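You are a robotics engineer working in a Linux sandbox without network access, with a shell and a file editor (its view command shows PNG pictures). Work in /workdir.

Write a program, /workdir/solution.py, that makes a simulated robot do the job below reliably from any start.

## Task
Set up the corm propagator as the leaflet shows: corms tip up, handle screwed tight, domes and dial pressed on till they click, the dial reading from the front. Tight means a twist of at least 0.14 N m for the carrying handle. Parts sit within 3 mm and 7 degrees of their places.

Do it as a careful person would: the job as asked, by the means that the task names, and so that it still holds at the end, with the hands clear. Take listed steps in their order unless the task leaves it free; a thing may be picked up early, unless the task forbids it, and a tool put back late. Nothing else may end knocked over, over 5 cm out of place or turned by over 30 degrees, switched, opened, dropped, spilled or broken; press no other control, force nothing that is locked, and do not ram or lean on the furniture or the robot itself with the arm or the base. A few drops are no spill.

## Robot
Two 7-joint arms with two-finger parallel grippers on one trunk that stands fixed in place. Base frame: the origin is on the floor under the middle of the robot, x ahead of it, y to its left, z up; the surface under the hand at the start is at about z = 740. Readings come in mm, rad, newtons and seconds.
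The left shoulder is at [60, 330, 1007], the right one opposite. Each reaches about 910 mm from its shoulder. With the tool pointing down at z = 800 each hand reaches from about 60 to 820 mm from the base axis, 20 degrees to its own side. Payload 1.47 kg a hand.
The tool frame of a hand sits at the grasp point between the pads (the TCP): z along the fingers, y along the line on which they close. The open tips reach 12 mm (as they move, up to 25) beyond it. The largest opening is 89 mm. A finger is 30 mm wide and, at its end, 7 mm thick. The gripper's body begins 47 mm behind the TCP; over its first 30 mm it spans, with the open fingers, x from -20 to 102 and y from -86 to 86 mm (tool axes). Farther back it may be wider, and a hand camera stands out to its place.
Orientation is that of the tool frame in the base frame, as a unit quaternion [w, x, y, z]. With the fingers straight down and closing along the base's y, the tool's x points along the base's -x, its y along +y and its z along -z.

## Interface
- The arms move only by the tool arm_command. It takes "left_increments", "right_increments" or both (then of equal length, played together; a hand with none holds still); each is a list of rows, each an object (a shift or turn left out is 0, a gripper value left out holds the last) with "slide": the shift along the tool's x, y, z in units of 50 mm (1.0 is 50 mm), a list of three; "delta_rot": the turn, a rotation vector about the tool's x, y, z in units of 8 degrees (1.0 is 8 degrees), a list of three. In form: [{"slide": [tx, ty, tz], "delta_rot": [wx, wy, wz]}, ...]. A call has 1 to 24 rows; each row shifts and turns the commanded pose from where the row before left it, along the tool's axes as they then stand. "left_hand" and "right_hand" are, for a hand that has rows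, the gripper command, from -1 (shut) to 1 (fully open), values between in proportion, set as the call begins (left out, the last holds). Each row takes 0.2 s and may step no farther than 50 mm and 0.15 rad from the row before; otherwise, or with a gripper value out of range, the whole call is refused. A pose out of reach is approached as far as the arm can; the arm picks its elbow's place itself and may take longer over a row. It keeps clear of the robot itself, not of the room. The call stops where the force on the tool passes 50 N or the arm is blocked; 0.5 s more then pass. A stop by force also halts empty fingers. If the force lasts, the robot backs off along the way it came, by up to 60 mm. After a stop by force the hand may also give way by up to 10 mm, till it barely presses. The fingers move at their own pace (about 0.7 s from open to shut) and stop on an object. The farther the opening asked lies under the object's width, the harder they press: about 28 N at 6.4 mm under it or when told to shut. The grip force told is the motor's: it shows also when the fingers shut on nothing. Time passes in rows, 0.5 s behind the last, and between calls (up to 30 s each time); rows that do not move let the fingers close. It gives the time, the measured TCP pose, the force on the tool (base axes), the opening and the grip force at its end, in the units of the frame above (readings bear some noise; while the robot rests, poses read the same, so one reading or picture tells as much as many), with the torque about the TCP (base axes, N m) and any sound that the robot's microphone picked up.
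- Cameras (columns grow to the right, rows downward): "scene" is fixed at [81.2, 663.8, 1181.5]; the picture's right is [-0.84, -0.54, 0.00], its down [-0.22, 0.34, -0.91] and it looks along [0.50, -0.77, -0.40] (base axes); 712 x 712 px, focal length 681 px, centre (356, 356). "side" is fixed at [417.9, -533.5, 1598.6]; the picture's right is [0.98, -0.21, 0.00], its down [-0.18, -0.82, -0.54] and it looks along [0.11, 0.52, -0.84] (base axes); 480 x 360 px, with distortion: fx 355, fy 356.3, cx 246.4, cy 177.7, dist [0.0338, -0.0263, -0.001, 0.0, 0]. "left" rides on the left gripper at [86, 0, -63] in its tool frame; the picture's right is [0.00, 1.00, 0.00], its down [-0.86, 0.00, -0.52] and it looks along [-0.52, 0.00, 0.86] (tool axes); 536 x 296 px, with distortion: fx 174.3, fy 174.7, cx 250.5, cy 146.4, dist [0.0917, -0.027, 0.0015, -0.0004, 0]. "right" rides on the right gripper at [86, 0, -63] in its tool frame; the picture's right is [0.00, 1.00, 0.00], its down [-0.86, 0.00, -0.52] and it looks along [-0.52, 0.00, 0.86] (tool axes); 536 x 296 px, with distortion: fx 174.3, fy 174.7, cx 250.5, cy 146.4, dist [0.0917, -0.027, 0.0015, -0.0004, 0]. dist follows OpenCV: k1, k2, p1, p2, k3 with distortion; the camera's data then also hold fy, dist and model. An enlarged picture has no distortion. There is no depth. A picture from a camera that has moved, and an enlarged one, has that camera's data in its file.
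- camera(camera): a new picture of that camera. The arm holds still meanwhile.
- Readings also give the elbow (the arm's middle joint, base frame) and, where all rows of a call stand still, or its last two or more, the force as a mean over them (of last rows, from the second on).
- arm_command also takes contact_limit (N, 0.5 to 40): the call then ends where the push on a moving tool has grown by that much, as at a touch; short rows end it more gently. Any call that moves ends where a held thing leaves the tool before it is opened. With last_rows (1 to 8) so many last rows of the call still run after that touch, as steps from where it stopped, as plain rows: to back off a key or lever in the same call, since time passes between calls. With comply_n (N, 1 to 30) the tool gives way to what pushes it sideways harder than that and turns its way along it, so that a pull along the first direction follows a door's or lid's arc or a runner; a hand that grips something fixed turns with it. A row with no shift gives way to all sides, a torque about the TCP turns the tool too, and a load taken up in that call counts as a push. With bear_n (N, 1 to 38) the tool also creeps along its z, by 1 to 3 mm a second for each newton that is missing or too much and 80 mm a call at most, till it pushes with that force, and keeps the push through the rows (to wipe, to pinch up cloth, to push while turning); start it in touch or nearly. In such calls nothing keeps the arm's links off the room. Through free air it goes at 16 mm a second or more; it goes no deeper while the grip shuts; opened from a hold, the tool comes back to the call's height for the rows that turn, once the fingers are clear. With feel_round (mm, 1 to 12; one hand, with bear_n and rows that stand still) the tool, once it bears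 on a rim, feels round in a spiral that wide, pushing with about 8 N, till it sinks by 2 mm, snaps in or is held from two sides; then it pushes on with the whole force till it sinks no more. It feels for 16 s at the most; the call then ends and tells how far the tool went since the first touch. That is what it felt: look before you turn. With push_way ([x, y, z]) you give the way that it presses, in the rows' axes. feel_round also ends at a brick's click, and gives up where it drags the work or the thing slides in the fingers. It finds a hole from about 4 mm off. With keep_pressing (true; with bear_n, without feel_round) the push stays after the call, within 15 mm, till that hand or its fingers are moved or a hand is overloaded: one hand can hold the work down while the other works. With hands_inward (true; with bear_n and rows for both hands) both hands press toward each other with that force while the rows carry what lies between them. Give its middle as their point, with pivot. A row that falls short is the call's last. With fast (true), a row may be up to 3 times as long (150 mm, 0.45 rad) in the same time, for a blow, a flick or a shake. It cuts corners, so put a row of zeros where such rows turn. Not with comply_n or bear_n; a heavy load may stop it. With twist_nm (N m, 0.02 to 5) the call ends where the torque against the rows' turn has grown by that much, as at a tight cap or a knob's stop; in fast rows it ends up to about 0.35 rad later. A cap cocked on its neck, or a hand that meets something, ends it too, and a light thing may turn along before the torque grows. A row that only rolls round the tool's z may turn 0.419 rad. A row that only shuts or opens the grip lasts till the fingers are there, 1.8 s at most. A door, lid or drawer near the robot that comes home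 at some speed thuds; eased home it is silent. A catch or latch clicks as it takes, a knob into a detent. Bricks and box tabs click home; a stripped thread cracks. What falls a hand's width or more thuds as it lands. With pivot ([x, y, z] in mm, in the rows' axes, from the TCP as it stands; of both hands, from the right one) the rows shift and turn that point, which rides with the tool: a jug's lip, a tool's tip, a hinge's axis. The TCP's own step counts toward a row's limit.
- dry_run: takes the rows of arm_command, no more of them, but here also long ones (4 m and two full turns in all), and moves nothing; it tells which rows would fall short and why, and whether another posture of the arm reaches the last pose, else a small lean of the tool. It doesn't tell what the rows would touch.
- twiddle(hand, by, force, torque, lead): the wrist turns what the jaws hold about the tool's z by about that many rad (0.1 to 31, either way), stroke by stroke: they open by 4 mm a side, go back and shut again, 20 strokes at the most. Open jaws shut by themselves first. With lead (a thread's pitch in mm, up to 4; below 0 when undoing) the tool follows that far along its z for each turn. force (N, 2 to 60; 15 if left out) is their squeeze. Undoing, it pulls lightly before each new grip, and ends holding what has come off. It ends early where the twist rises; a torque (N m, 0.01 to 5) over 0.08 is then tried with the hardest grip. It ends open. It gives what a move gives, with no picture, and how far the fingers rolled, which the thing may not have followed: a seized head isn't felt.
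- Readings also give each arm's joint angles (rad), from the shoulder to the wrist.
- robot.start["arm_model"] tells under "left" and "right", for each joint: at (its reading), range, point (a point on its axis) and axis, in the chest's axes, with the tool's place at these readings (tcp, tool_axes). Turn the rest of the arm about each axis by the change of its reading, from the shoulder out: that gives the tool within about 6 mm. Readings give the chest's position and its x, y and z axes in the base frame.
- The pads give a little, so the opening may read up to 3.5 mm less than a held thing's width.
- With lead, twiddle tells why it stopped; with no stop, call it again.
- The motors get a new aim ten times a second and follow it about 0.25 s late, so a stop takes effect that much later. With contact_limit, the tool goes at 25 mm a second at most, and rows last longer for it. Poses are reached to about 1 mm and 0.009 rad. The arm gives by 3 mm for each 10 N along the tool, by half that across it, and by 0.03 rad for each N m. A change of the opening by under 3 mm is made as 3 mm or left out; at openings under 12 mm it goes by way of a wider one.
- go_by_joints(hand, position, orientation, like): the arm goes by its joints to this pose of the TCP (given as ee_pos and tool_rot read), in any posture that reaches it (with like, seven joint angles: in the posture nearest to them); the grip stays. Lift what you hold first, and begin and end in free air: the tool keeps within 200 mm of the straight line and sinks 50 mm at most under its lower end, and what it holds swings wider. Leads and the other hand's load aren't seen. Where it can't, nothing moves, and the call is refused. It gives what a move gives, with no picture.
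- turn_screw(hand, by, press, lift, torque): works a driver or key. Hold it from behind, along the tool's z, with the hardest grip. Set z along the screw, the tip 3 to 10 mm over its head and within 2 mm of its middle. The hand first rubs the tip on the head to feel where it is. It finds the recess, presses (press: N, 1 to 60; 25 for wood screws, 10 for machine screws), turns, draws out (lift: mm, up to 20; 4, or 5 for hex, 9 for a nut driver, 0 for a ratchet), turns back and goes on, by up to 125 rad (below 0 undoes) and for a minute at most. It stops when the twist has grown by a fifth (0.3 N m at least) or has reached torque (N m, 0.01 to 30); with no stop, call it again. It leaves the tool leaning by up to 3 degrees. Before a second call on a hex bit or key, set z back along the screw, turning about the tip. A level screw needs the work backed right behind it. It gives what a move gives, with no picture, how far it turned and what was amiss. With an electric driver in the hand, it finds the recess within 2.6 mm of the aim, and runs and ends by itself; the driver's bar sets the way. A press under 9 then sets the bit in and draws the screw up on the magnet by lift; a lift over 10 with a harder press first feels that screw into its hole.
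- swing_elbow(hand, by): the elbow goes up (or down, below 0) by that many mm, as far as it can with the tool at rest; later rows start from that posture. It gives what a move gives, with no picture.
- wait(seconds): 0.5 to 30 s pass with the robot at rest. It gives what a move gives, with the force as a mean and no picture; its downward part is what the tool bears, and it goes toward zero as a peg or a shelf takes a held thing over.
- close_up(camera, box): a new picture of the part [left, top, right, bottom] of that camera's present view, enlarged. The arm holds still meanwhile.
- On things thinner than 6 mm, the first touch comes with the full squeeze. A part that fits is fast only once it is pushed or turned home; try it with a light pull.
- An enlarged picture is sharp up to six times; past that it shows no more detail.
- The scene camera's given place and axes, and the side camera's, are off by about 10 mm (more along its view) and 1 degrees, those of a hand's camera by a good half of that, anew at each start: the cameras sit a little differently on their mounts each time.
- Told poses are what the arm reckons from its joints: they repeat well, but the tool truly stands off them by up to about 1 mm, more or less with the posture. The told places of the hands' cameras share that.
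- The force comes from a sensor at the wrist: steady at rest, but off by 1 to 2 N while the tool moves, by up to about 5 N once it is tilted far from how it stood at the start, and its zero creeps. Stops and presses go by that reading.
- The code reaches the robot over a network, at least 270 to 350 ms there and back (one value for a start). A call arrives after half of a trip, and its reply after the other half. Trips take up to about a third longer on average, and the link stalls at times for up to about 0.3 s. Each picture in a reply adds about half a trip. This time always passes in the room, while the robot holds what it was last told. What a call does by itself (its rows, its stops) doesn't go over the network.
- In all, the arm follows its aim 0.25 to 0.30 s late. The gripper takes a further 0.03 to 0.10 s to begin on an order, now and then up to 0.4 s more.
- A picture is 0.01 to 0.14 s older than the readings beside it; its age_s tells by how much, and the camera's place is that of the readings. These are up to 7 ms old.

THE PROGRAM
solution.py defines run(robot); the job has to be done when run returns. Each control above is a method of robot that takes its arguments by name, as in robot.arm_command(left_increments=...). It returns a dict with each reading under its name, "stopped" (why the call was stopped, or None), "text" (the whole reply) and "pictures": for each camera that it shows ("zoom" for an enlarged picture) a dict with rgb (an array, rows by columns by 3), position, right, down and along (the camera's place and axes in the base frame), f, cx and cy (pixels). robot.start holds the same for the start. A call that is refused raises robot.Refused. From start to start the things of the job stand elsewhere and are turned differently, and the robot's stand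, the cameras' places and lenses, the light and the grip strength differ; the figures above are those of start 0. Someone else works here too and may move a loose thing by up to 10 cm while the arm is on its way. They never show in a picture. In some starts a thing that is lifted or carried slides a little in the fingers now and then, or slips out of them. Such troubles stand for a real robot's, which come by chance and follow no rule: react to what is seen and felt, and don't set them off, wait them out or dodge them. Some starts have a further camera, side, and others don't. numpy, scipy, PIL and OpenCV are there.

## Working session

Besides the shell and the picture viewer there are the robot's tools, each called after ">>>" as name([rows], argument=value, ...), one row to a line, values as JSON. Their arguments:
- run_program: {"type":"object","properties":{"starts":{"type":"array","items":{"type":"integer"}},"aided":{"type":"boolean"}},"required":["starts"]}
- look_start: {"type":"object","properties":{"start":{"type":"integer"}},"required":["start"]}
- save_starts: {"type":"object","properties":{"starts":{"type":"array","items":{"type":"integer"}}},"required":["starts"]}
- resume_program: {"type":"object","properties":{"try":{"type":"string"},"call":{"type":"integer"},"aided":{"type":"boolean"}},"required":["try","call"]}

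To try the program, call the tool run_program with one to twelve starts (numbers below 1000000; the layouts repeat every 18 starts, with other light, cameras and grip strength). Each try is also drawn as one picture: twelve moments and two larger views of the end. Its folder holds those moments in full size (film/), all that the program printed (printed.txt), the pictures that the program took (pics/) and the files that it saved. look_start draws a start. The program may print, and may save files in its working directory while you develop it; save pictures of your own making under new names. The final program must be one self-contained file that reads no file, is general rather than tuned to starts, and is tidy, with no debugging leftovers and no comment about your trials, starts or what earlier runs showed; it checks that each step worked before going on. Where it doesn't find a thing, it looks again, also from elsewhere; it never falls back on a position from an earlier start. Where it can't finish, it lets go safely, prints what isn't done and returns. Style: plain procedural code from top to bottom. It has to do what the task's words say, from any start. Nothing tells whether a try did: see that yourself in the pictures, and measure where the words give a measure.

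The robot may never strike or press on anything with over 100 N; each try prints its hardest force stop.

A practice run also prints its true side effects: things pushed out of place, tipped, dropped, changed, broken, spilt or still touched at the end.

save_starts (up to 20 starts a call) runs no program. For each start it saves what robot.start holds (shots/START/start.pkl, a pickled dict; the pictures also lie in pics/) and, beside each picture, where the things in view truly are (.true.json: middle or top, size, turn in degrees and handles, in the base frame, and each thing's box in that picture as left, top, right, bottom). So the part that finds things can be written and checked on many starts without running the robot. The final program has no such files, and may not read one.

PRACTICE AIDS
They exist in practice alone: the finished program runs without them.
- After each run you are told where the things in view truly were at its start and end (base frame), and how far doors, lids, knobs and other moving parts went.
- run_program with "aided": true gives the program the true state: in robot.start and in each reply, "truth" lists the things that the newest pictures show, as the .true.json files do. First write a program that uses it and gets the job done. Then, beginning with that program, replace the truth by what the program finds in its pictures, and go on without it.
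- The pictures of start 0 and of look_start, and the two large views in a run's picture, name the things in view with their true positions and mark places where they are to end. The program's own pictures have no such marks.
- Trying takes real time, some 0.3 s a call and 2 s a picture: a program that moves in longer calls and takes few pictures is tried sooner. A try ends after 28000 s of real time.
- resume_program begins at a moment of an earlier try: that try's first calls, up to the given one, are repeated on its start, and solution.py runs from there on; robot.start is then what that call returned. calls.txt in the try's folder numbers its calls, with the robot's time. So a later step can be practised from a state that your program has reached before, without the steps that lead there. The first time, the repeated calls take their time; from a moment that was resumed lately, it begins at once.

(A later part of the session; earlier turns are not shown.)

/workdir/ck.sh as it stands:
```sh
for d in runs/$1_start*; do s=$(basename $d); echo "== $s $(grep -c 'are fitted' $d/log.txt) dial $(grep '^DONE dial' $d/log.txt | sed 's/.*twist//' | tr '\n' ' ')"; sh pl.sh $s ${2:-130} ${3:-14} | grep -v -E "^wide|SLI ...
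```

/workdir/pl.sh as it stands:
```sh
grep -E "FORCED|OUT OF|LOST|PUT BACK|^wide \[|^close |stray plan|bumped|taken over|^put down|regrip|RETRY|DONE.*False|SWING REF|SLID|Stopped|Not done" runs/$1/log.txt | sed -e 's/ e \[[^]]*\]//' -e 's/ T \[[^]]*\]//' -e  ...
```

>>> run_program(starts=[78,79,80,81,82,83,84,85,86,87,88,89])

```text
start 78: the program ran to its end; ended at 1368 s after 619 calls; force stops 0; side effects: none; picture: runs/056_start78/film.png
truly, at the start (base frame, mm): propagator base middle [586.0, -14.0, 756.0], turned -75.0 degrees; green cup middle [577.0, 315.0, 762.0], turned -90.0 degrees; dark corm middle [485.0, 348.0, 761.0], turned -90.0 degrees; black corm label middle [460.0, -235.0, 769.0], turned -90.0 degrees; green cup middle [577.0, 225.0, 762.0], turned -90.0 degrees; pale corm middle [485.0, 296.0, 761.0], turned -90.0 degrees; white corm label middle [503.0, -235.0, 769.0], turned -90.0 degrees; green cup middle [660.0, 315.0, 762.0], turned -90.0 degrees; dark corm middle [485.0, 192.0, 761.0], turned -90.0 degrees; black corm label middle [460.0, -300.0, 769.0], turned -90.0 degrees; green cup middle [647.0, 190.0, 762.0], turned -112.0 degrees; pale corm middle [485.0, 244.0, 761.0], turned -90.0 degrees; white corm label middle [503.0, -300.0, 769.0], turned -90.0 degrees; clear dome middle [577.0, -265.0, 770.0], turned -90.0 degrees; clear dome middle [577.0, -355.0, 770.0], turned -90.0 degrees; clear dome middle [667.0, -245.0, 770.0], turned -131.0 degrees
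truly, at the end (base frame, mm): propagator base middle [538.0, -2.0, 756.0], turned -90.0 degrees; green cup middle [511.0, -46.0, 774.0], turned -70.0 degrees; dark corm middle [513.0, 44.0, 798.0], turned -59.0 degrees; black corm label middle [511.0, 99.0, 781.0], turned -90.0 degrees; green cup middle [596.0, 43.0, 774.0], turned 120.0 degrees; pale corm middle [512.0, -46.0, 798.0], turned -130.0 degrees; white corm label middle [509.0, -102.0, 781.0], turned -91.0 degrees; green cup middle [595.0, -47.0, 774.0], turned 1.0 degrees; dark corm middle [595.0, 43.0, 798.0], turned 160.0 degrees; black corm label middle [596.0, 97.0, 781.0], turned -90.0 degrees; green cup middle [512.0, 44.0, 774.0], turned -51.0 degrees; pale corm middle [595.0, -47.0, 798.0], turned 2.0 degrees; white corm label middle [593.0, -103.0, 781.0], turned -90.0 degrees; clear dome middle [596.0, 43.0, 812.0], turned -61.0 degrees; clear dome middle [595.0, -47.0, 812.0], turned -69.0 degrees; clear dome middle [511.0, -46.0, 812.0], turned -112.0 degrees

start 79: the program ran to its end; ended at 1322 s after 611 calls; force stops 0; side effects: none; picture: runs/056_start79/film.png
truly, at the start (base frame, mm): propagator base middle [555.0, 87.0, 756.0], turned -93.0 degrees; green cup middle [522.0, 402.0, 762.0], turned -89.0 degrees; dark corm middle [430.0, 434.0, 761.0], turned -89.0 degrees; black corm label middle [410.0, -135.0, 769.0], turned -90.0 degrees; green cup middle [523.0, 312.0, 762.0], turned -89.0 degrees; pale corm middle [430.0, 382.0, 761.0], turned -89.0 degrees; white corm label middle [453.0, -135.0, 769.0], turned -90.0 degrees; green cup middle [605.0, 403.0, 762.0], turned -89.0 degrees; dark corm middle [431.0, 278.0, 761.0], turned -89.0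 degrees; black corm label middle [410.0, -200.0, 769.0], turned -90.0 degrees; green cup middle [630.0, 319.0, 762.0], turned -34.0 degrees; pale corm middle [431.0, 330.0, 761.0], turned -89.0 degrees; white corm label middle [453.0, -200.0, 769.0], turned -90.0 degrees; clear dome middle [527.0, -165.0, 770.0], turned -90.0 degrees; clear dome middle [527.0, -255.0, 770.0], turned -90.0 degrees; clear dome middle [610.0, -165.0, 770.0], turned -90.0 degrees
truly, at the end (base frame, mm): propagator base middle [528.0, 51.0, 756.0], turned -89.0 degrees; green cup middle [586.0, 7.0, 774.0], turned -8.0 degrees; dark corm middle [585.0, 97.0, 798.0], turned -68.0 degrees; black corm label middle [584.0, 151.0, 781.0], turned -89.0 degrees; green cup middle [585.0, 97.0, 774.0], turned 112.0 degrees; pale corm middle [502.0, 5.0, 798.0], turned -129.0 degrees; white corm label middle [586.0, -49.0, 781.0], turned -89.0 degrees; green cup middle [502.0, 5.0, 774.0], turned -78.0 degrees; dark corm middle [501.0, 95.0, 798.0], turned -49.0 degrees; black corm label middle [500.0, 150.0, 781.0], turned -89.0 degrees; green cup middle [501.0, 96.0, 774.0], turned -144.0 degrees; pale corm middle [586.0, 7.0, 798.0], turned -9.0 degrees; white corm label middle [502.0, -50.0, 781.0], turned -89.0 degrees; clear dome middle [502.0, 5.0, 812.0], turned -69.0 degrees; clear dome middle [501.0, 96.0, 812.0], turned -80.0 degrees; clear dome middle [585.0, 97.0, 812.0], turned -69.0 degrees

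start 80: the program ran to its end; ended at 1271 s after 606 calls; force stops 0; side effects: none; picture: runs/056_start80/film.png
truly, at the start (base frame, mm): propagator base middle [575.0, 95.0, 756.0], turned -87.0 degrees; green cup middle [577.0, 415.0, 762.0], turned -90.0 degrees; dark corm middle [485.0, 448.0, 761.0], turned -90.0 degrees; black corm label middle [460.0, -135.0, 769.0], turned -90.0 degrees; green cup middle [579.0, 269.0, 762.0], turned 146.0 degrees; pale corm middle [485.0, 396.0, 761.0], turned -90.0 degrees; white corm label middle [503.0, -135.0, 769.0], turned -90.0 degrees; green cup middle [660.0, 415.0, 762.0], turned -90.0 degrees; dark corm middle [485.0, 292.0, 761.0], turned -90.0 degrees; black corm label middle [460.0, -200.0, 769.0], turned -90.0 degrees; green cup middle [669.0, 313.0, 762.0], turned 178.0 degrees; pale corm middle [485.0, 344.0, 761.0], turned -90.0 degrees; white corm label middle [503.0, -200.0, 769.0], turned -90.0 degrees; clear dome middle [577.0, -165.0, 770.0], turned -90.0 degrees; clear dome middle [577.0, -255.0, 770.0], turned -90.0 degrees; clear dome middle [660.0, -165.0, 770.0], turned -90.0 degrees
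truly, at the end (base frame, mm): propagator base middle [539.0, 50.0, 756.0], turned -90.0 degrees; green cup middle [597.0, 6.0, 774.0], turned 3.0 degrees; dark corm middle [512.0, 95.0, 798.0], turned -59.0 degrees; black corm label middle [596.0, 150.0, 781.0], turned -90.0 degrees; green cup middle [512.0, 5.0, 774.0], turned 175.0 degrees; pale corm middle [597.0, 5.0, 798.0], turned -22.0 degrees; white corm label middle [595.0, -50.0, 781.0], turned -90.0 degrees; green cup middle [512.0, 96.0, 774.0], turned -49.0 degrees; dark corm middle [596.0, 95.0, 798.0], turned 66.0 degrees; black corm label middle [511.0, 151.0, 781.0], turned -90.0 degrees; green cup middle [597.0, 96.0, 774.0], turned 19.0 degrees; pale corm middle [512.0, 5.0, 798.0], turned -140.0 degrees; white corm label middle [513.0, -49.0, 781.0], turned -90.0 degrees; clear dome middle [512.0, 96.0, 812.0], turned -90.0 degrees; clear dome middle [512.0, 5.0, 812.0], turned -60.0 degrees; clear dome middle [597.0, 96.0, 812.0], turned -70.0 degrees

start 81: the program ran to its end; ended at 1332 s after 608 calls; force stops 0; side effects: none; picture: runs/056_start81/film.png
truly, at the start (base frame, mm): propagator base middle [607.0, 27.0, 756.0], turned -76.0 degrees; green cup middle [558.0, 356.0, 762.0], turned -89.0 degrees; dark corm middle [466.0, 388.0, 761.0], turned -89.0 degrees; black corm label middle [460.0, -185.0, 769.0], turned -90.0 degrees; green cup middle [579.0, 234.0, 762.0], turned 3.0 degrees; pale corm middle [467.0, 336.0, 761.0], turned -89.0 degrees; white corm label middle [503.0, -185.0, 769.0], turned -90.0 degrees; green cup middle [641.0, 357.0, 762.0], turned -89.0 degrees; dark corm middle [468.0, 232.0, 761.0], turned -89.0 degrees;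 black corm label middle [460.0, -250.0, 769.0], turned -90.0 degrees; green cup middle [658.0, 237.0, 762.0], turned -40.0 degrees; pale corm middle [467.0, 284.0, 761.0], turned -89.0 degrees; white corm label middle [503.0, -250.0, 769.0], turned -90.0 degrees; clear dome middle [577.0, -215.0, 770.0], turned -90.0 degrees; clear dome middle [577.0, -305.0, 770.0], turned -90.0 degrees; clear dome middle [660.0, -215.0, 770.0], turned -90.0 degrees
truly, at the end (base frame, mm): propagator base middle [540.0, 3.0, 756.0], turned -90.0 degrees; green cup middle [598.0, -41.0, 774.0], turned 1.0 degrees; dark corm middle [598.0, 49.0, 798.0], turned 41.0 degrees; black corm label middle [513.0, 104.0, 781.0], turned -90.0 degrees; green cup middle [514.0, 49.0, 774.0], turned 62.0 degrees; pale corm middle [514.0, -40.0, 798.0], turned -130.0 degrees; white corm label middle [596.0, -96.0, 781.0], turned -90.0 degrees; green cup middle [598.0, 49.0, 774.0], turned 110.0 degrees; dark corm middle [514.0, 49.0, 798.0], turned -50.0 degrees; black corm label middle [596.0, 103.0, 781.0], turned -90.0 degrees; green cup middle [514.0, -41.0, 774.0], turned -9.0 degrees; pale corm middle [598.0, -42.0, 798.0], turned 2.0 degrees; white corm label middle [513.0, -97.0, 781.0], turned -90.0 degrees; clear dome middle [514.0, 49.0, 812.0], turned -81.0 degrees; clear dome middle [514.0, -41.0, 812.0], turned -59.0 degrees; clear dome middle [598.0, 49.0, 812.0], turned -60.0 degrees

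start 82: the program ran to its end; ended at 1288 s after 599 calls; force stops 0; side effects: none; picture: runs/056_start82/film.png
truly, at the start (base frame, mm): propagator base middle [630.0, 9.0, 756.0], turned 87.0 degrees; green cup middle [623.0, 360.0, 762.0], turned -94.0 degrees; dark corm middle [533.0, 399.0, 761.0], turned -94.0 degrees; black corm label middle [510.0, -185.0, 769.0], turned -90.0 degrees; green cup middle [617.0, 270.0, 762.0], turned -94.0 degrees; pale corm middle [530.0, 347.0, 761.0], turned -94.0 degrees; white corm label middle [553.0, -185.0, 769.0], turned -90.0 degrees; green cup middle [705.0, 354.0, 762.0], turned -94.0 degrees; dark corm middle [523.0, 243.0, 761.0], turned -94.0 degrees; black corm label middle [510.0, -250.0, 769.0], turned -90.0 degrees; green cup middle [700.0, 264.0, 762.0], turned -94.0 degrees; pale corm middle [526.0, 295.0, 761.0], turned -94.0 degrees; white corm label middle [553.0, -250.0, 769.0], turned -90.0 degrees; clear dome middle [627.0, -215.0, 770.0], turned -90.0 degrees; clear dome middle [627.0, -305.0, 770.0], turned -90.0 degrees; clear dome middle [710.0, -215.0, 770.0], turned -90.0 degrees
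truly, at the end (base frame, mm): propagator base middle [558.0, 1.0, 756.0], turned -93.0 degrees; green cup middle [529.0, -42.0, 774.0], turned -77.0 degrees; dark corm middle [533.0, 48.0, 798.0], turned -63.0 degrees; black corm label middle [537.0, 103.0, 781.0], turned -93.0 degrees; green cup middle [613.0, -45.0, 774.0], turned 13.0 degrees; pale corm middle [614.0, -45.0, 798.0], turned -18.0 degrees; white corm label middle [526.0, -98.0, 781.0], turned -93.0 degrees; green cup middle [534.0, 48.0, 774.0], turned -36.0 degrees; dark corm middle [618.0, 45.0, 798.0], turned 62.0 degrees; black corm label middle [620.0, 99.0, 781.0], turned -93.0 degrees; green cup middle [618.0, 44.0, 774.0], turned 113.0 degrees; pale corm middle [529.0, -42.0, 798.0], turned -137.0 degrees; white corm label middle [609.0, -101.0, 781.0], turned -93.0 degrees; clear dome middle [613.0, -45.0, 812.0], turned -83.0 degrees; clear dome middle [534.0, 48.0, 812.0], turned -73.0 degrees; clear dome middle [618.0, 44.0, 812.0], turned -63.0 degrees

start 83: the program ran to its end; ended at 1321 s after 609 calls; force stops 0; side effects: none; picture: runs/056_start83/film.png
truly, at the start (base frame, mm): propagator base middle [722.0, 34.0, 756.0], turned -83.0 degrees; green cup middle [677.0, 365.0, 762.0], turned -90.0 degrees; dark corm middle [585.0, 398.0, 761.0], turned -90.0 degrees; black corm label middle [560.0, -185.0, 769.0], turned -90.0 degrees; green cup middle [677.0, 275.0, 762.0], turned -90.0 degrees; pale corm middle [585.0, 346.0, 761.0], turned -90.0 degrees; white corm label middle [603.0, -185.0, 769.0], turned -90.0 degrees; green cup middle [760.0, 365.0, 762.0], turned -90.0 degrees; dark corm middle [585.0, 242.0, 761.0], turned -90.0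 degrees; black corm label middle [560.0, -250.0, 769.0], turned -90.0 degrees; green cup middle [746.0, 227.0, 762.0], turned -91.0 degrees; pale corm middle [585.0, 294.0, 761.0], turned -90.0 degrees; white corm label middle [603.0, -250.0, 769.0], turned -90.0 degrees; clear dome middle [677.0, -215.0, 770.0], turned -90.0 degrees; clear dome middle [677.0, -305.0, 770.0], turned -90.0 degrees; clear dome middle [760.0, -215.0, 770.0], turned -90.0 degrees
truly, at the end (base frame, mm): propagator base middle [571.0, 0.0, 756.0], turned -90.0 degrees; green cup middle [629.0, 45.0, 774.0], turned 106.0 degrees; dark corm middle [545.0, 47.0, 798.0], turned -61.0 degrees; black corm label middle [546.0, 101.0, 781.0], turned -90.0 degrees; green cup middle [628.0, -44.0, 774.0], turned 20.0 degrees; pale corm middle [629.0, -43.0, 798.0], turned -6.0 degrees; white corm label middle [544.0, -99.0, 781.0], turned -91.0 degrees; green cup middle [545.0, 47.0, 774.0], turned 159.0 degrees; dark corm middle [629.0, 44.0, 798.0], turned 91.0 degrees; black corm label middle [628.0, 100.0, 781.0], turned -90.0 degrees; green cup middle [545.0, -44.0, 774.0], turned -61.0 degrees; pale corm middle [545.0, -43.0, 798.0], turned -140.0 degrees; white corm label middle [626.0, -99.0, 781.0], turned -90.0 degrees; clear dome middle [629.0, 45.0, 812.0], turned -61.0 degrees; clear dome middle [628.0, -44.0, 812.0], turned -70.0 degrees; clear dome middle [545.0, 47.0, 812.0], turned -71.0 degrees

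start 84: the program ran to its end; ended at 1295 s after 608 calls; force stops 0; side effects: none; picture: runs/056_start84/film.png
truly, at the start (base frame, mm): propagator base middle [656.0, 66.0, 756.0], turned -93.0 degrees; green cup middle [619.0, 422.0, 762.0], turned -84.0 degrees; dark corm middle [524.0, 445.0, 761.0], turned -84.0 degrees; black corm label middle [510.0, -135.0, 769.0], turned -90.0 degrees; green cup middle [628.0, 332.0, 762.0], turned -84.0 degrees; pale corm middle [529.0, 394.0, 761.0], turned -84.0 degrees; white corm label middle [553.0, -135.0, 769.0], turned -90.0 degrees; green cup middle [701.0, 430.0, 762.0], turned -84.0 degrees; dark corm middle [539.0, 290.0, 761.0], turned -84.0 degrees; black corm label middle [510.0, -200.0, 769.0], turned -90.0 degrees; green cup middle [708.0, 317.0, 762.0], turned 99.0 degrees; pale corm middle [534.0, 342.0, 761.0], turned -84.0 degrees; white corm label middle [553.0, -200.0, 769.0], turned -90.0 degrees; clear dome middle [627.0, -165.0, 770.0], turned -90.0 degrees; clear dome middle [627.0, -255.0, 770.0], turned -90.0 degrees; clear dome middle [710.0, -165.0, 770.0], turned -90.0 degrees
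truly, at the end (base frame, mm): propagator base middle [562.0, 50.0, 756.0], turned -90.0 degrees; green cup middle [619.0, 95.0, 774.0], turned 107.0 degrees; dark corm middle [536.0, 95.0, 798.0], turned -54.0 degrees; black corm label middle [617.0, 150.0, 781.0], turned -90.0 degrees; green cup middle [620.0, 6.0, 774.0], turned 15.0 degrees; pale corm middle [620.0, 6.0, 798.0], turned -25.0 degrees; white corm label middle [619.0, -50.0, 781.0], turned -90.0 degrees; green cup middle [535.0, 95.0, 774.0], turned -34.0 degrees; dark corm middle [619.0, 95.0, 798.0], turned 67.0 degrees; black corm label middle [535.0, 150.0, 781.0], turned -90.0 degrees; green cup middle [536.0, 5.0, 774.0], turned 119.0 degrees; pale corm middle [537.0, 5.0, 798.0], turned -134.0 degrees; white corm label middle [536.0, -50.0, 781.0], turned -90.0 degrees; clear dome middle [619.0, 95.0, 812.0], turned -69.0 degrees; clear dome middle [535.0, 95.0, 812.0], turned -80.0 degrees; clear dome middle [536.0, 5.0, 812.0], turned -60.0 degrees

start 85: the program ran to its end; ended at 1323 s after 631 calls; force stops 0; side effects: none; picture: runs/056_start85/film.png
truly, at the start (base frame, mm): propagator base middle [640.0, 84.0, 756.0], turned -98.0 degrees; green cup middle [626.0, 409.0, 762.0], turned -88.0 degrees; dark corm middle [533.0, 440.0, 761.0], turned -88.0 degrees; black corm label middle [510.0, -135.0, 769.0], turned -90.0 degrees; green cup middle [625.0, 296.0, 762.0], turned 114.0 degrees; pale corm middle [535.0, 388.0, 761.0], turned -88.0 degrees; white corm label middle [553.0, -135.0, 769.0], turned -90.0 degrees; green cup middle [709.0, 412.0, 762.0], turned -88.0 degrees; dark corm middle [538.0, 284.0, 761.0], turned -88.0 degrees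; black corm label middle [510.0, -200.0, 769.0], turned -90.0 degrees; green cup middle [733.0, 338.0, 762.0], turned -112.0 degrees; pale corm middle [536.0, 336.0, 761.0], turned -88.0 degrees; white corm label middle [553.0, -200.0, 769.0], turned -90.0 degrees; clear dome middle [627.0, -165.0, 770.0], turned -90.0 degrees; clear dome middle [627.0, -255.0, 770.0], turned -90.0 degrees; clear dome middle [710.0, -165.0, 770.0], turned -90.0 degrees
truly, at the end (base frame, mm): propagator base middle [563.0, 49.0, 756.0], turned -88.0 degrees; green cup middle [621.0, 6.0, 774.0], turned 3.0 degrees; dark corm middle [535.0, 93.0, 798.0], turned -58.0 degrees; black corm label middle [616.0, 151.0, 781.0], turned -88.0 degrees; green cup middle [538.0, 4.0, 774.0], turned 114.0 degrees; pale corm middle [620.0, 7.0, 798.0], turned -17.0 degrees; white corm label middle [622.0, -49.0, 781.0], turned -88.0 degrees; green cup middle [619.0, 97.0, 774.0], turned 93.0 degrees; dark corm middle [619.0, 97.0, 798.0], turned 64.0 degrees; black corm label middle [532.0, 148.0, 781.0], turned -88.0 degrees; green cup middle [535.0, 94.0, 774.0], turned 139.0 degrees; pale corm middle [539.0, 4.0, 798.0], turned -137.0 degrees; white corm label middle [539.0, -52.0, 781.0], turned -88.0 degrees; clear dome middle [619.0, 97.0, 812.0], turned -68.0 degrees; clear dome middle [535.0, 94.0, 812.0], turned -79.0 degrees; clear dome middle [538.0, 4.0, 812.0], turned -69.0 degrees

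start 86: the program ran to its end; ended at 1336 s after 618 calls; force stops 0; side effects: none; picture: runs/056_start86/film.png
truly, at the start (base frame, mm): propagator base middle [619.0, -29.0, 756.0], turned 79.0 degrees; green cup middle [567.0, 319.0, 762.0], turned -86.0 degrees; dark corm middle [473.0, 345.0, 761.0], turned -86.0 degrees; black corm label middle [460.0, -235.0, 769.0], turned -90.0 degrees; green cup middle [565.0, 252.0, 762.0], turned 89.0 degrees; pale corm middle [477.0, 293.0, 761.0], turned -86.0 degrees; white corm label middle [503.0, -235.0, 769.0], turned -90.0 degrees; green cup middle [650.0, 325.0, 762.0], turned -86.0 degrees; dark corm middle [485.0, 189.0, 761.0], turned -86.0 degrees; black corm label middle [460.0, -300.0, 769.0], turned -90.0 degrees; green cup middle [680.0, 187.0, 762.0], turned 28.0 degrees; pale corm middle [481.0, 241.0, 761.0], turned -86.0 degrees; white corm label middle [503.0, -300.0, 769.0], turned -90.0 degrees; clear dome middle [564.0, -275.0, 770.0], turned -123.0 degrees; clear dome middle [577.0, -355.0, 770.0], turned -90.0 degrees; clear dome middle [660.0, -265.0, 770.0], turned -90.0 degrees
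truly, at the end (base frame, mm): propagator base middle [538.0, -5.0, 756.0], turned -90.0 degrees; green cup middle [595.0, 40.0, 774.0], turned 83.0 degrees; dark corm middle [512.0, 40.0, 798.0], turned -55.0 degrees; black corm label middle [513.0, 95.0, 781.0], turned -90.0 degrees; green cup middle [510.0, -50.0, 774.0], turned 119.0 degrees; pale corm middle [595.0, -50.0, 798.0], turned 4.0 degrees; white corm label middle [509.0, -105.0, 781.0], turned -91.0 degrees; green cup middle [595.0, -50.0, 774.0], turned 4.0 degrees; dark corm middle [596.0, 39.0, 798.0], turned -136.0 degrees; black corm label middle [594.0, 95.0, 781.0], turned -90.0 degrees; green cup middle [511.0, 41.0, 774.0], turned 105.0 degrees; pale corm middle [511.0, -49.0, 798.0], turned -77.0 degrees; white corm label middle [593.0, -106.0, 781.0], turned -90.0 degrees; clear dome middle [595.0, -50.0, 812.0], turned -113.0 degrees; clear dome middle [511.0, 41.0, 812.0], turned -70.0 degrees; clear dome middle [595.0, 40.0, 812.0], turned -60.0 degrees

start 87: the program ran to its end; ended at 1320 s after 618 calls; force stops 0; side effects: none; picture: runs/056_start87/film.png
truly, at the start (base frame, mm): propagator base middle [646.0, -34.0, 756.0], turned -93.0 degrees; green cup middle [625.0, 310.0, 762.0], turned -85.0 degrees; dark corm middle [531.0, 335.0, 761.0], turned -85.0 degrees; black corm label middle [510.0, -235.0, 769.0], turned -90.0 degrees; green cup middle [633.0, 220.0, 762.0], turned -85.0 degrees; pale corm middle [536.0, 283.0, 761.0], turned -85.0 degrees; white corm label middle [553.0, -235.0, 769.0], turned -90.0 degrees; green cup middle [708.0, 317.0, 762.0], turned -85.0 degrees; dark corm middle [545.0, 179.0, 761.0], turned -85.0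 degrees; black corm label middle [510.0, -300.0, 769.0], turned -90.0 degrees; green cup middle [720.0, 186.0, 762.0], turned 118.0 degrees; pale corm middle [540.0, 231.0, 761.0], turned -85.0 degrees; white corm label middle [553.0, -300.0, 769.0], turned -90.0 degrees; clear dome middle [627.0, -265.0, 770.0], turned -90.0 degrees; clear dome middle [627.0, -355.0, 770.0], turned -90.0 degrees; clear dome middle [710.0, -265.0, 770.0], turned -90.0 degrees
truly, at the end (base frame, mm): propagator base middle [561.0, -6.0, 756.0], turned -90.0 degrees; green cup middle [533.0, -50.0, 774.0], turned -72.0 degrees; dark corm middle [618.0, 40.0, 798.0], turned 45.0 degrees; black corm label middle [533.0, 94.0, 781.0], turned -90.0 degrees; green cup middle [618.0, -51.0, 774.0], turned 25.0 degrees; pale corm middle [618.0, -51.0, 798.0], turned 4.0 degrees; white corm label middle [534.0, -105.0, 781.0], turned -90.0 degrees; green cup middle [618.0, 39.0, 774.0], turned 115.0 degrees; dark corm middle [534.0, 39.0, 798.0], turned -54.0 degrees; black corm label middle [617.0, 94.0, 781.0], turned -90.0 degrees; green cup middle [535.0, 40.0, 774.0], turned 89.0 degrees; pale corm middle [534.0, -51.0, 798.0], turned -84.0 degrees; white corm label middle [617.0, -107.0, 781.0], turned -90.0 degrees; clear dome middle [618.0, -51.0, 812.0], turned -80.0 degrees; clear dome middle [535.0, 40.0, 812.0], turned -69.0 degrees; clear dome middle [618.0, 39.0, 812.0], turned -61.0 degrees

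start 88: the program ran to its end; ended at 1316 s after 617 calls; force stops 0; side effects: none; picture: runs/056_start88/film.png
truly, at the start (base frame, mm): propagator base middle [612.0, -25.0, 756.0], turned -88.0 degrees; green cup middle [576.0, 303.0, 762.0], turned -90.0 degrees; dark corm middle [484.0, 335.0, 761.0], turned -90.0 degrees; black corm label middle [460.0, -235.0, 769.0], turned -90.0 degrees; green cup middle [577.0, 213.0, 762.0], turned -90.0 degrees; pale corm middle [484.0, 283.0, 761.0], turned -90.0 degrees; white corm label middle [503.0, -235.0, 769.0], turned -90.0 degrees; green cup middle [659.0, 303.0, 762.0], turned -90.0 degrees; dark corm middle [485.0, 179.0, 761.0], turned -90.0 degrees; black corm label middle [460.0, -300.0, 769.0], turned -90.0 degrees; green cup middle [646.0, 193.0, 762.0], turned 27.0 degrees; pale corm middle [485.0, 231.0, 761.0], turned -90.0 degrees; white corm label middle [503.0, -300.0, 769.0], turned -90.0 degrees; clear dome middle [579.0, -254.0, 770.0], turned 77.0 degrees; clear dome middle [595.0, -344.0, 770.0], turned 97.0 degrees; clear dome middle [660.0, -265.0, 770.0], turned -90.0 degrees
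truly, at the end (base frame, mm): propagator base middle [541.0, -4.0, 756.0], turned -92.0 degrees; green cup middle [596.0, -51.0, 774.0], turned 9.0 degrees; dark corm middle [517.0, 43.0, 798.0], turned -64.0 degrees; black corm label middle [517.0, 97.0, 781.0], turned -92.0 degrees; green cup middle [517.0, 43.0, 774.0], turned 0.0 degrees; pale corm middle [596.0, -51.0, 798.0], turned 0.0 degrees; white corm label middle [509.0, -103.0, 781.0], turned -93.0 degrees; green cup middle [601.0, 38.0, 774.0], turned 108.0 degrees; dark corm middle [600.0, 38.0, 798.0], turned 177.0 degrees; black corm label middle [603.0, 94.0, 781.0], turned -93.0 degrees; green cup middle [513.0, -47.0, 774.0], turned 36.0 degrees; pale corm middle [513.0, -47.0, 798.0], turned -83.0 degrees; white corm label middle [592.0, -107.0, 781.0], turned -92.0 degrees; clear dome middle [596.0, -51.0, 812.0], turned 86.0 degrees; clear dome middle [517.0, 43.0, 812.0], turned 113.0 degrees; clear dome middle [601.0, 38.0, 812.0], turned -63.0 degrees

start 89: the program ran to its end; ended at 1283 s after 610 calls; force stops 0; side effects: none; picture: runs/056_start89/film.png
truly, at the start (base frame, mm): propagator base middle [578.0, 69.0, 756.0], turned -177.0 degrees; green cup middle [559.0, 408.0, 762.0], turned -85.0 degrees; dark corm middle [465.0, 433.0, 761.0], turned -85.0 degrees; black corm label middle [460.0, -135.0, 769.0], turned -90.0 degrees; green cup middle [567.0, 318.0, 762.0], turned -85.0 degrees; pale corm middle [469.0, 381.0, 761.0], turned -85.0 degrees; white corm label middle [503.0, -135.0, 769.0], turned -90.0 degrees; green cup middle [642.0, 415.0, 762.0], turned -85.0 degrees; dark corm middle [478.0, 278.0, 761.0], turned -85.0 degrees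; black corm label middle [460.0, -200.0, 769.0], turned -90.0 degrees; green cup middle [658.0, 289.0, 762.0], turned -114.0 degrees; pale corm middle [474.0, 329.0, 761.0], turned -85.0 degrees; white corm label middle [503.0, -200.0, 769.0], turned -90.0 degrees; clear dome middle [577.0, -165.0, 770.0], turned -90.0 degrees; clear dome middle [577.0, -255.0, 770.0], turned -90.0 degrees; clear dome middle [660.0, -165.0, 770.0], turned -90.0 degrees
truly, at the end (base frame, mm): propagator base middle [538.0, 45.0, 756.0], turned -91.0 degrees; green cup middle [595.0, 0.0, 774.0], turned 4.0 degrees; dark corm middle [596.0, 90.0, 798.0], turned 74.0 degrees; black corm label middle [595.0, 144.0, 781.0], turned -91.0 degrees; green cup middle [596.0, 90.0, 774.0], turned 115.0 degrees; pale corm middle [512.0, 0.0, 798.0], turned -135.0 degrees; white corm label middle [593.0, -56.0, 781.0], turned -91.0 degrees; green cup middle [511.0, 0.0, 774.0], turned -74.0 degrees; dark corm middle [512.0, 90.0, 798.0], turned -55.0 degrees; black corm label middle [512.0, 145.0, 781.0], turned -90.0 degrees; green cup middle [512.0, 90.0, 774.0], turned -55.0 degrees; pale corm middle [596.0, 1.0, 798.0], turned -5.0 degrees; white corm label middle [510.0, -55.0, 781.0], turned -90.0 degrees; clear dome middle [512.0, 90.0, 812.0], turned -90.0 degrees; clear dome middle [511.0, 0.0, 812.0], turned -60.0 degrees; clear dome middle [596.0, 90.0, 812.0], turned -70.0 degrees
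```

```bash
cd /workdir && sh ck.sh 056; grep -c STUCK runs/056*/log.txt; ls; cat mkfinal.sh
```

```text
== 056_start78 1 dial  -0.8 True  
== 056_start79 1 dial  -1.9 True  
== 056_start80 1 dial  -0.4 True  
carried label [596.45, 151.65, 782.09] lean 0.33 match 0.96/57 SLID [ 0.1 -0.   3. ] 
== 056_start81 1 dial  -1.0 True  
== 056_start82 1 dial  -0.6 True  
== 056_start83 1 dial  -0.5 True  
RETRY x1
== 056_start84 1 dial  -0.5 True  
== 056_start85 1 dial  -1.5 True  
== 056_start86 1 dial  -0.9 True  
== 056_start87 1 dial  -3.1 True  
== 056_start88 1 dial  0.6 True  
== 056_start89 1 dial  -0.7 True  
runs/056_start78/log.txt:0
runs/056_start79/log.txt:0
runs/056_start80/log.txt:0
runs/056_start81/log.txt:0
runs/056_start82/log.txt:0
runs/056_start83/log.txt:0
runs/056_start84/log.txt:0
runs/056_start85/log.txt:0
runs/056_start86/log.txt:0
runs/056_start87/log.txt:0
runs/056_start88/log.txt:0
runs/056_start89/log.txt:0
__pycache__
bak1
bak2
bak3
bak4
bak5
bak6
bak7
c0L.npy
c0R.npy
ck.sh
cp.py
dbg.py
dev.py
ed.py
final_051.py
fitbase.py
fitfing.py
geo.py
lib0.py
lib1.py
mk.sh
mkfinal.sh
mkx.sh
mont.py
p1_shapes.py
p2_fit.py
p2b_find.py
p2c_stray.py
p3_move.py
p4_plan.py
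p5_look.py
p6_base.py
p7_parts.py
p7b_recover.py
p8_run.py
pics
pl.sh
pm.py
pr.sh
runs
sheet.py
shots
solution.py
start0
sv.py
t1.py
t10.py
t11.py
t12.py
t13.py
t14.py
t15.py
t2.py
t3.py
t4.py
t5.py
t6.py
t7.py
t7.sh
t8.py
t9.py
tv.py
v
vis0.py
x0.py
x1.py
x10.py
x11.py
x12.py
x2.py
x20.py
x21.py
x3.py
x30.py
x31.py
x4.py
x40.py
x41.py
x42.py
x5.py
x6.py
x7.py
x8.py
x9.py
xlib.py
cat p1_shapes.py p2_fit.py p2b_find.py p2c_stray.py p3_move.py p4_plan.py p5_look.py p6_base.py p7_parts.py p7b_recover.py p8_run.py | grep -v '#dbg$' > solution.py
python3 -m py_compile solution.py && wc -l solution.py
```

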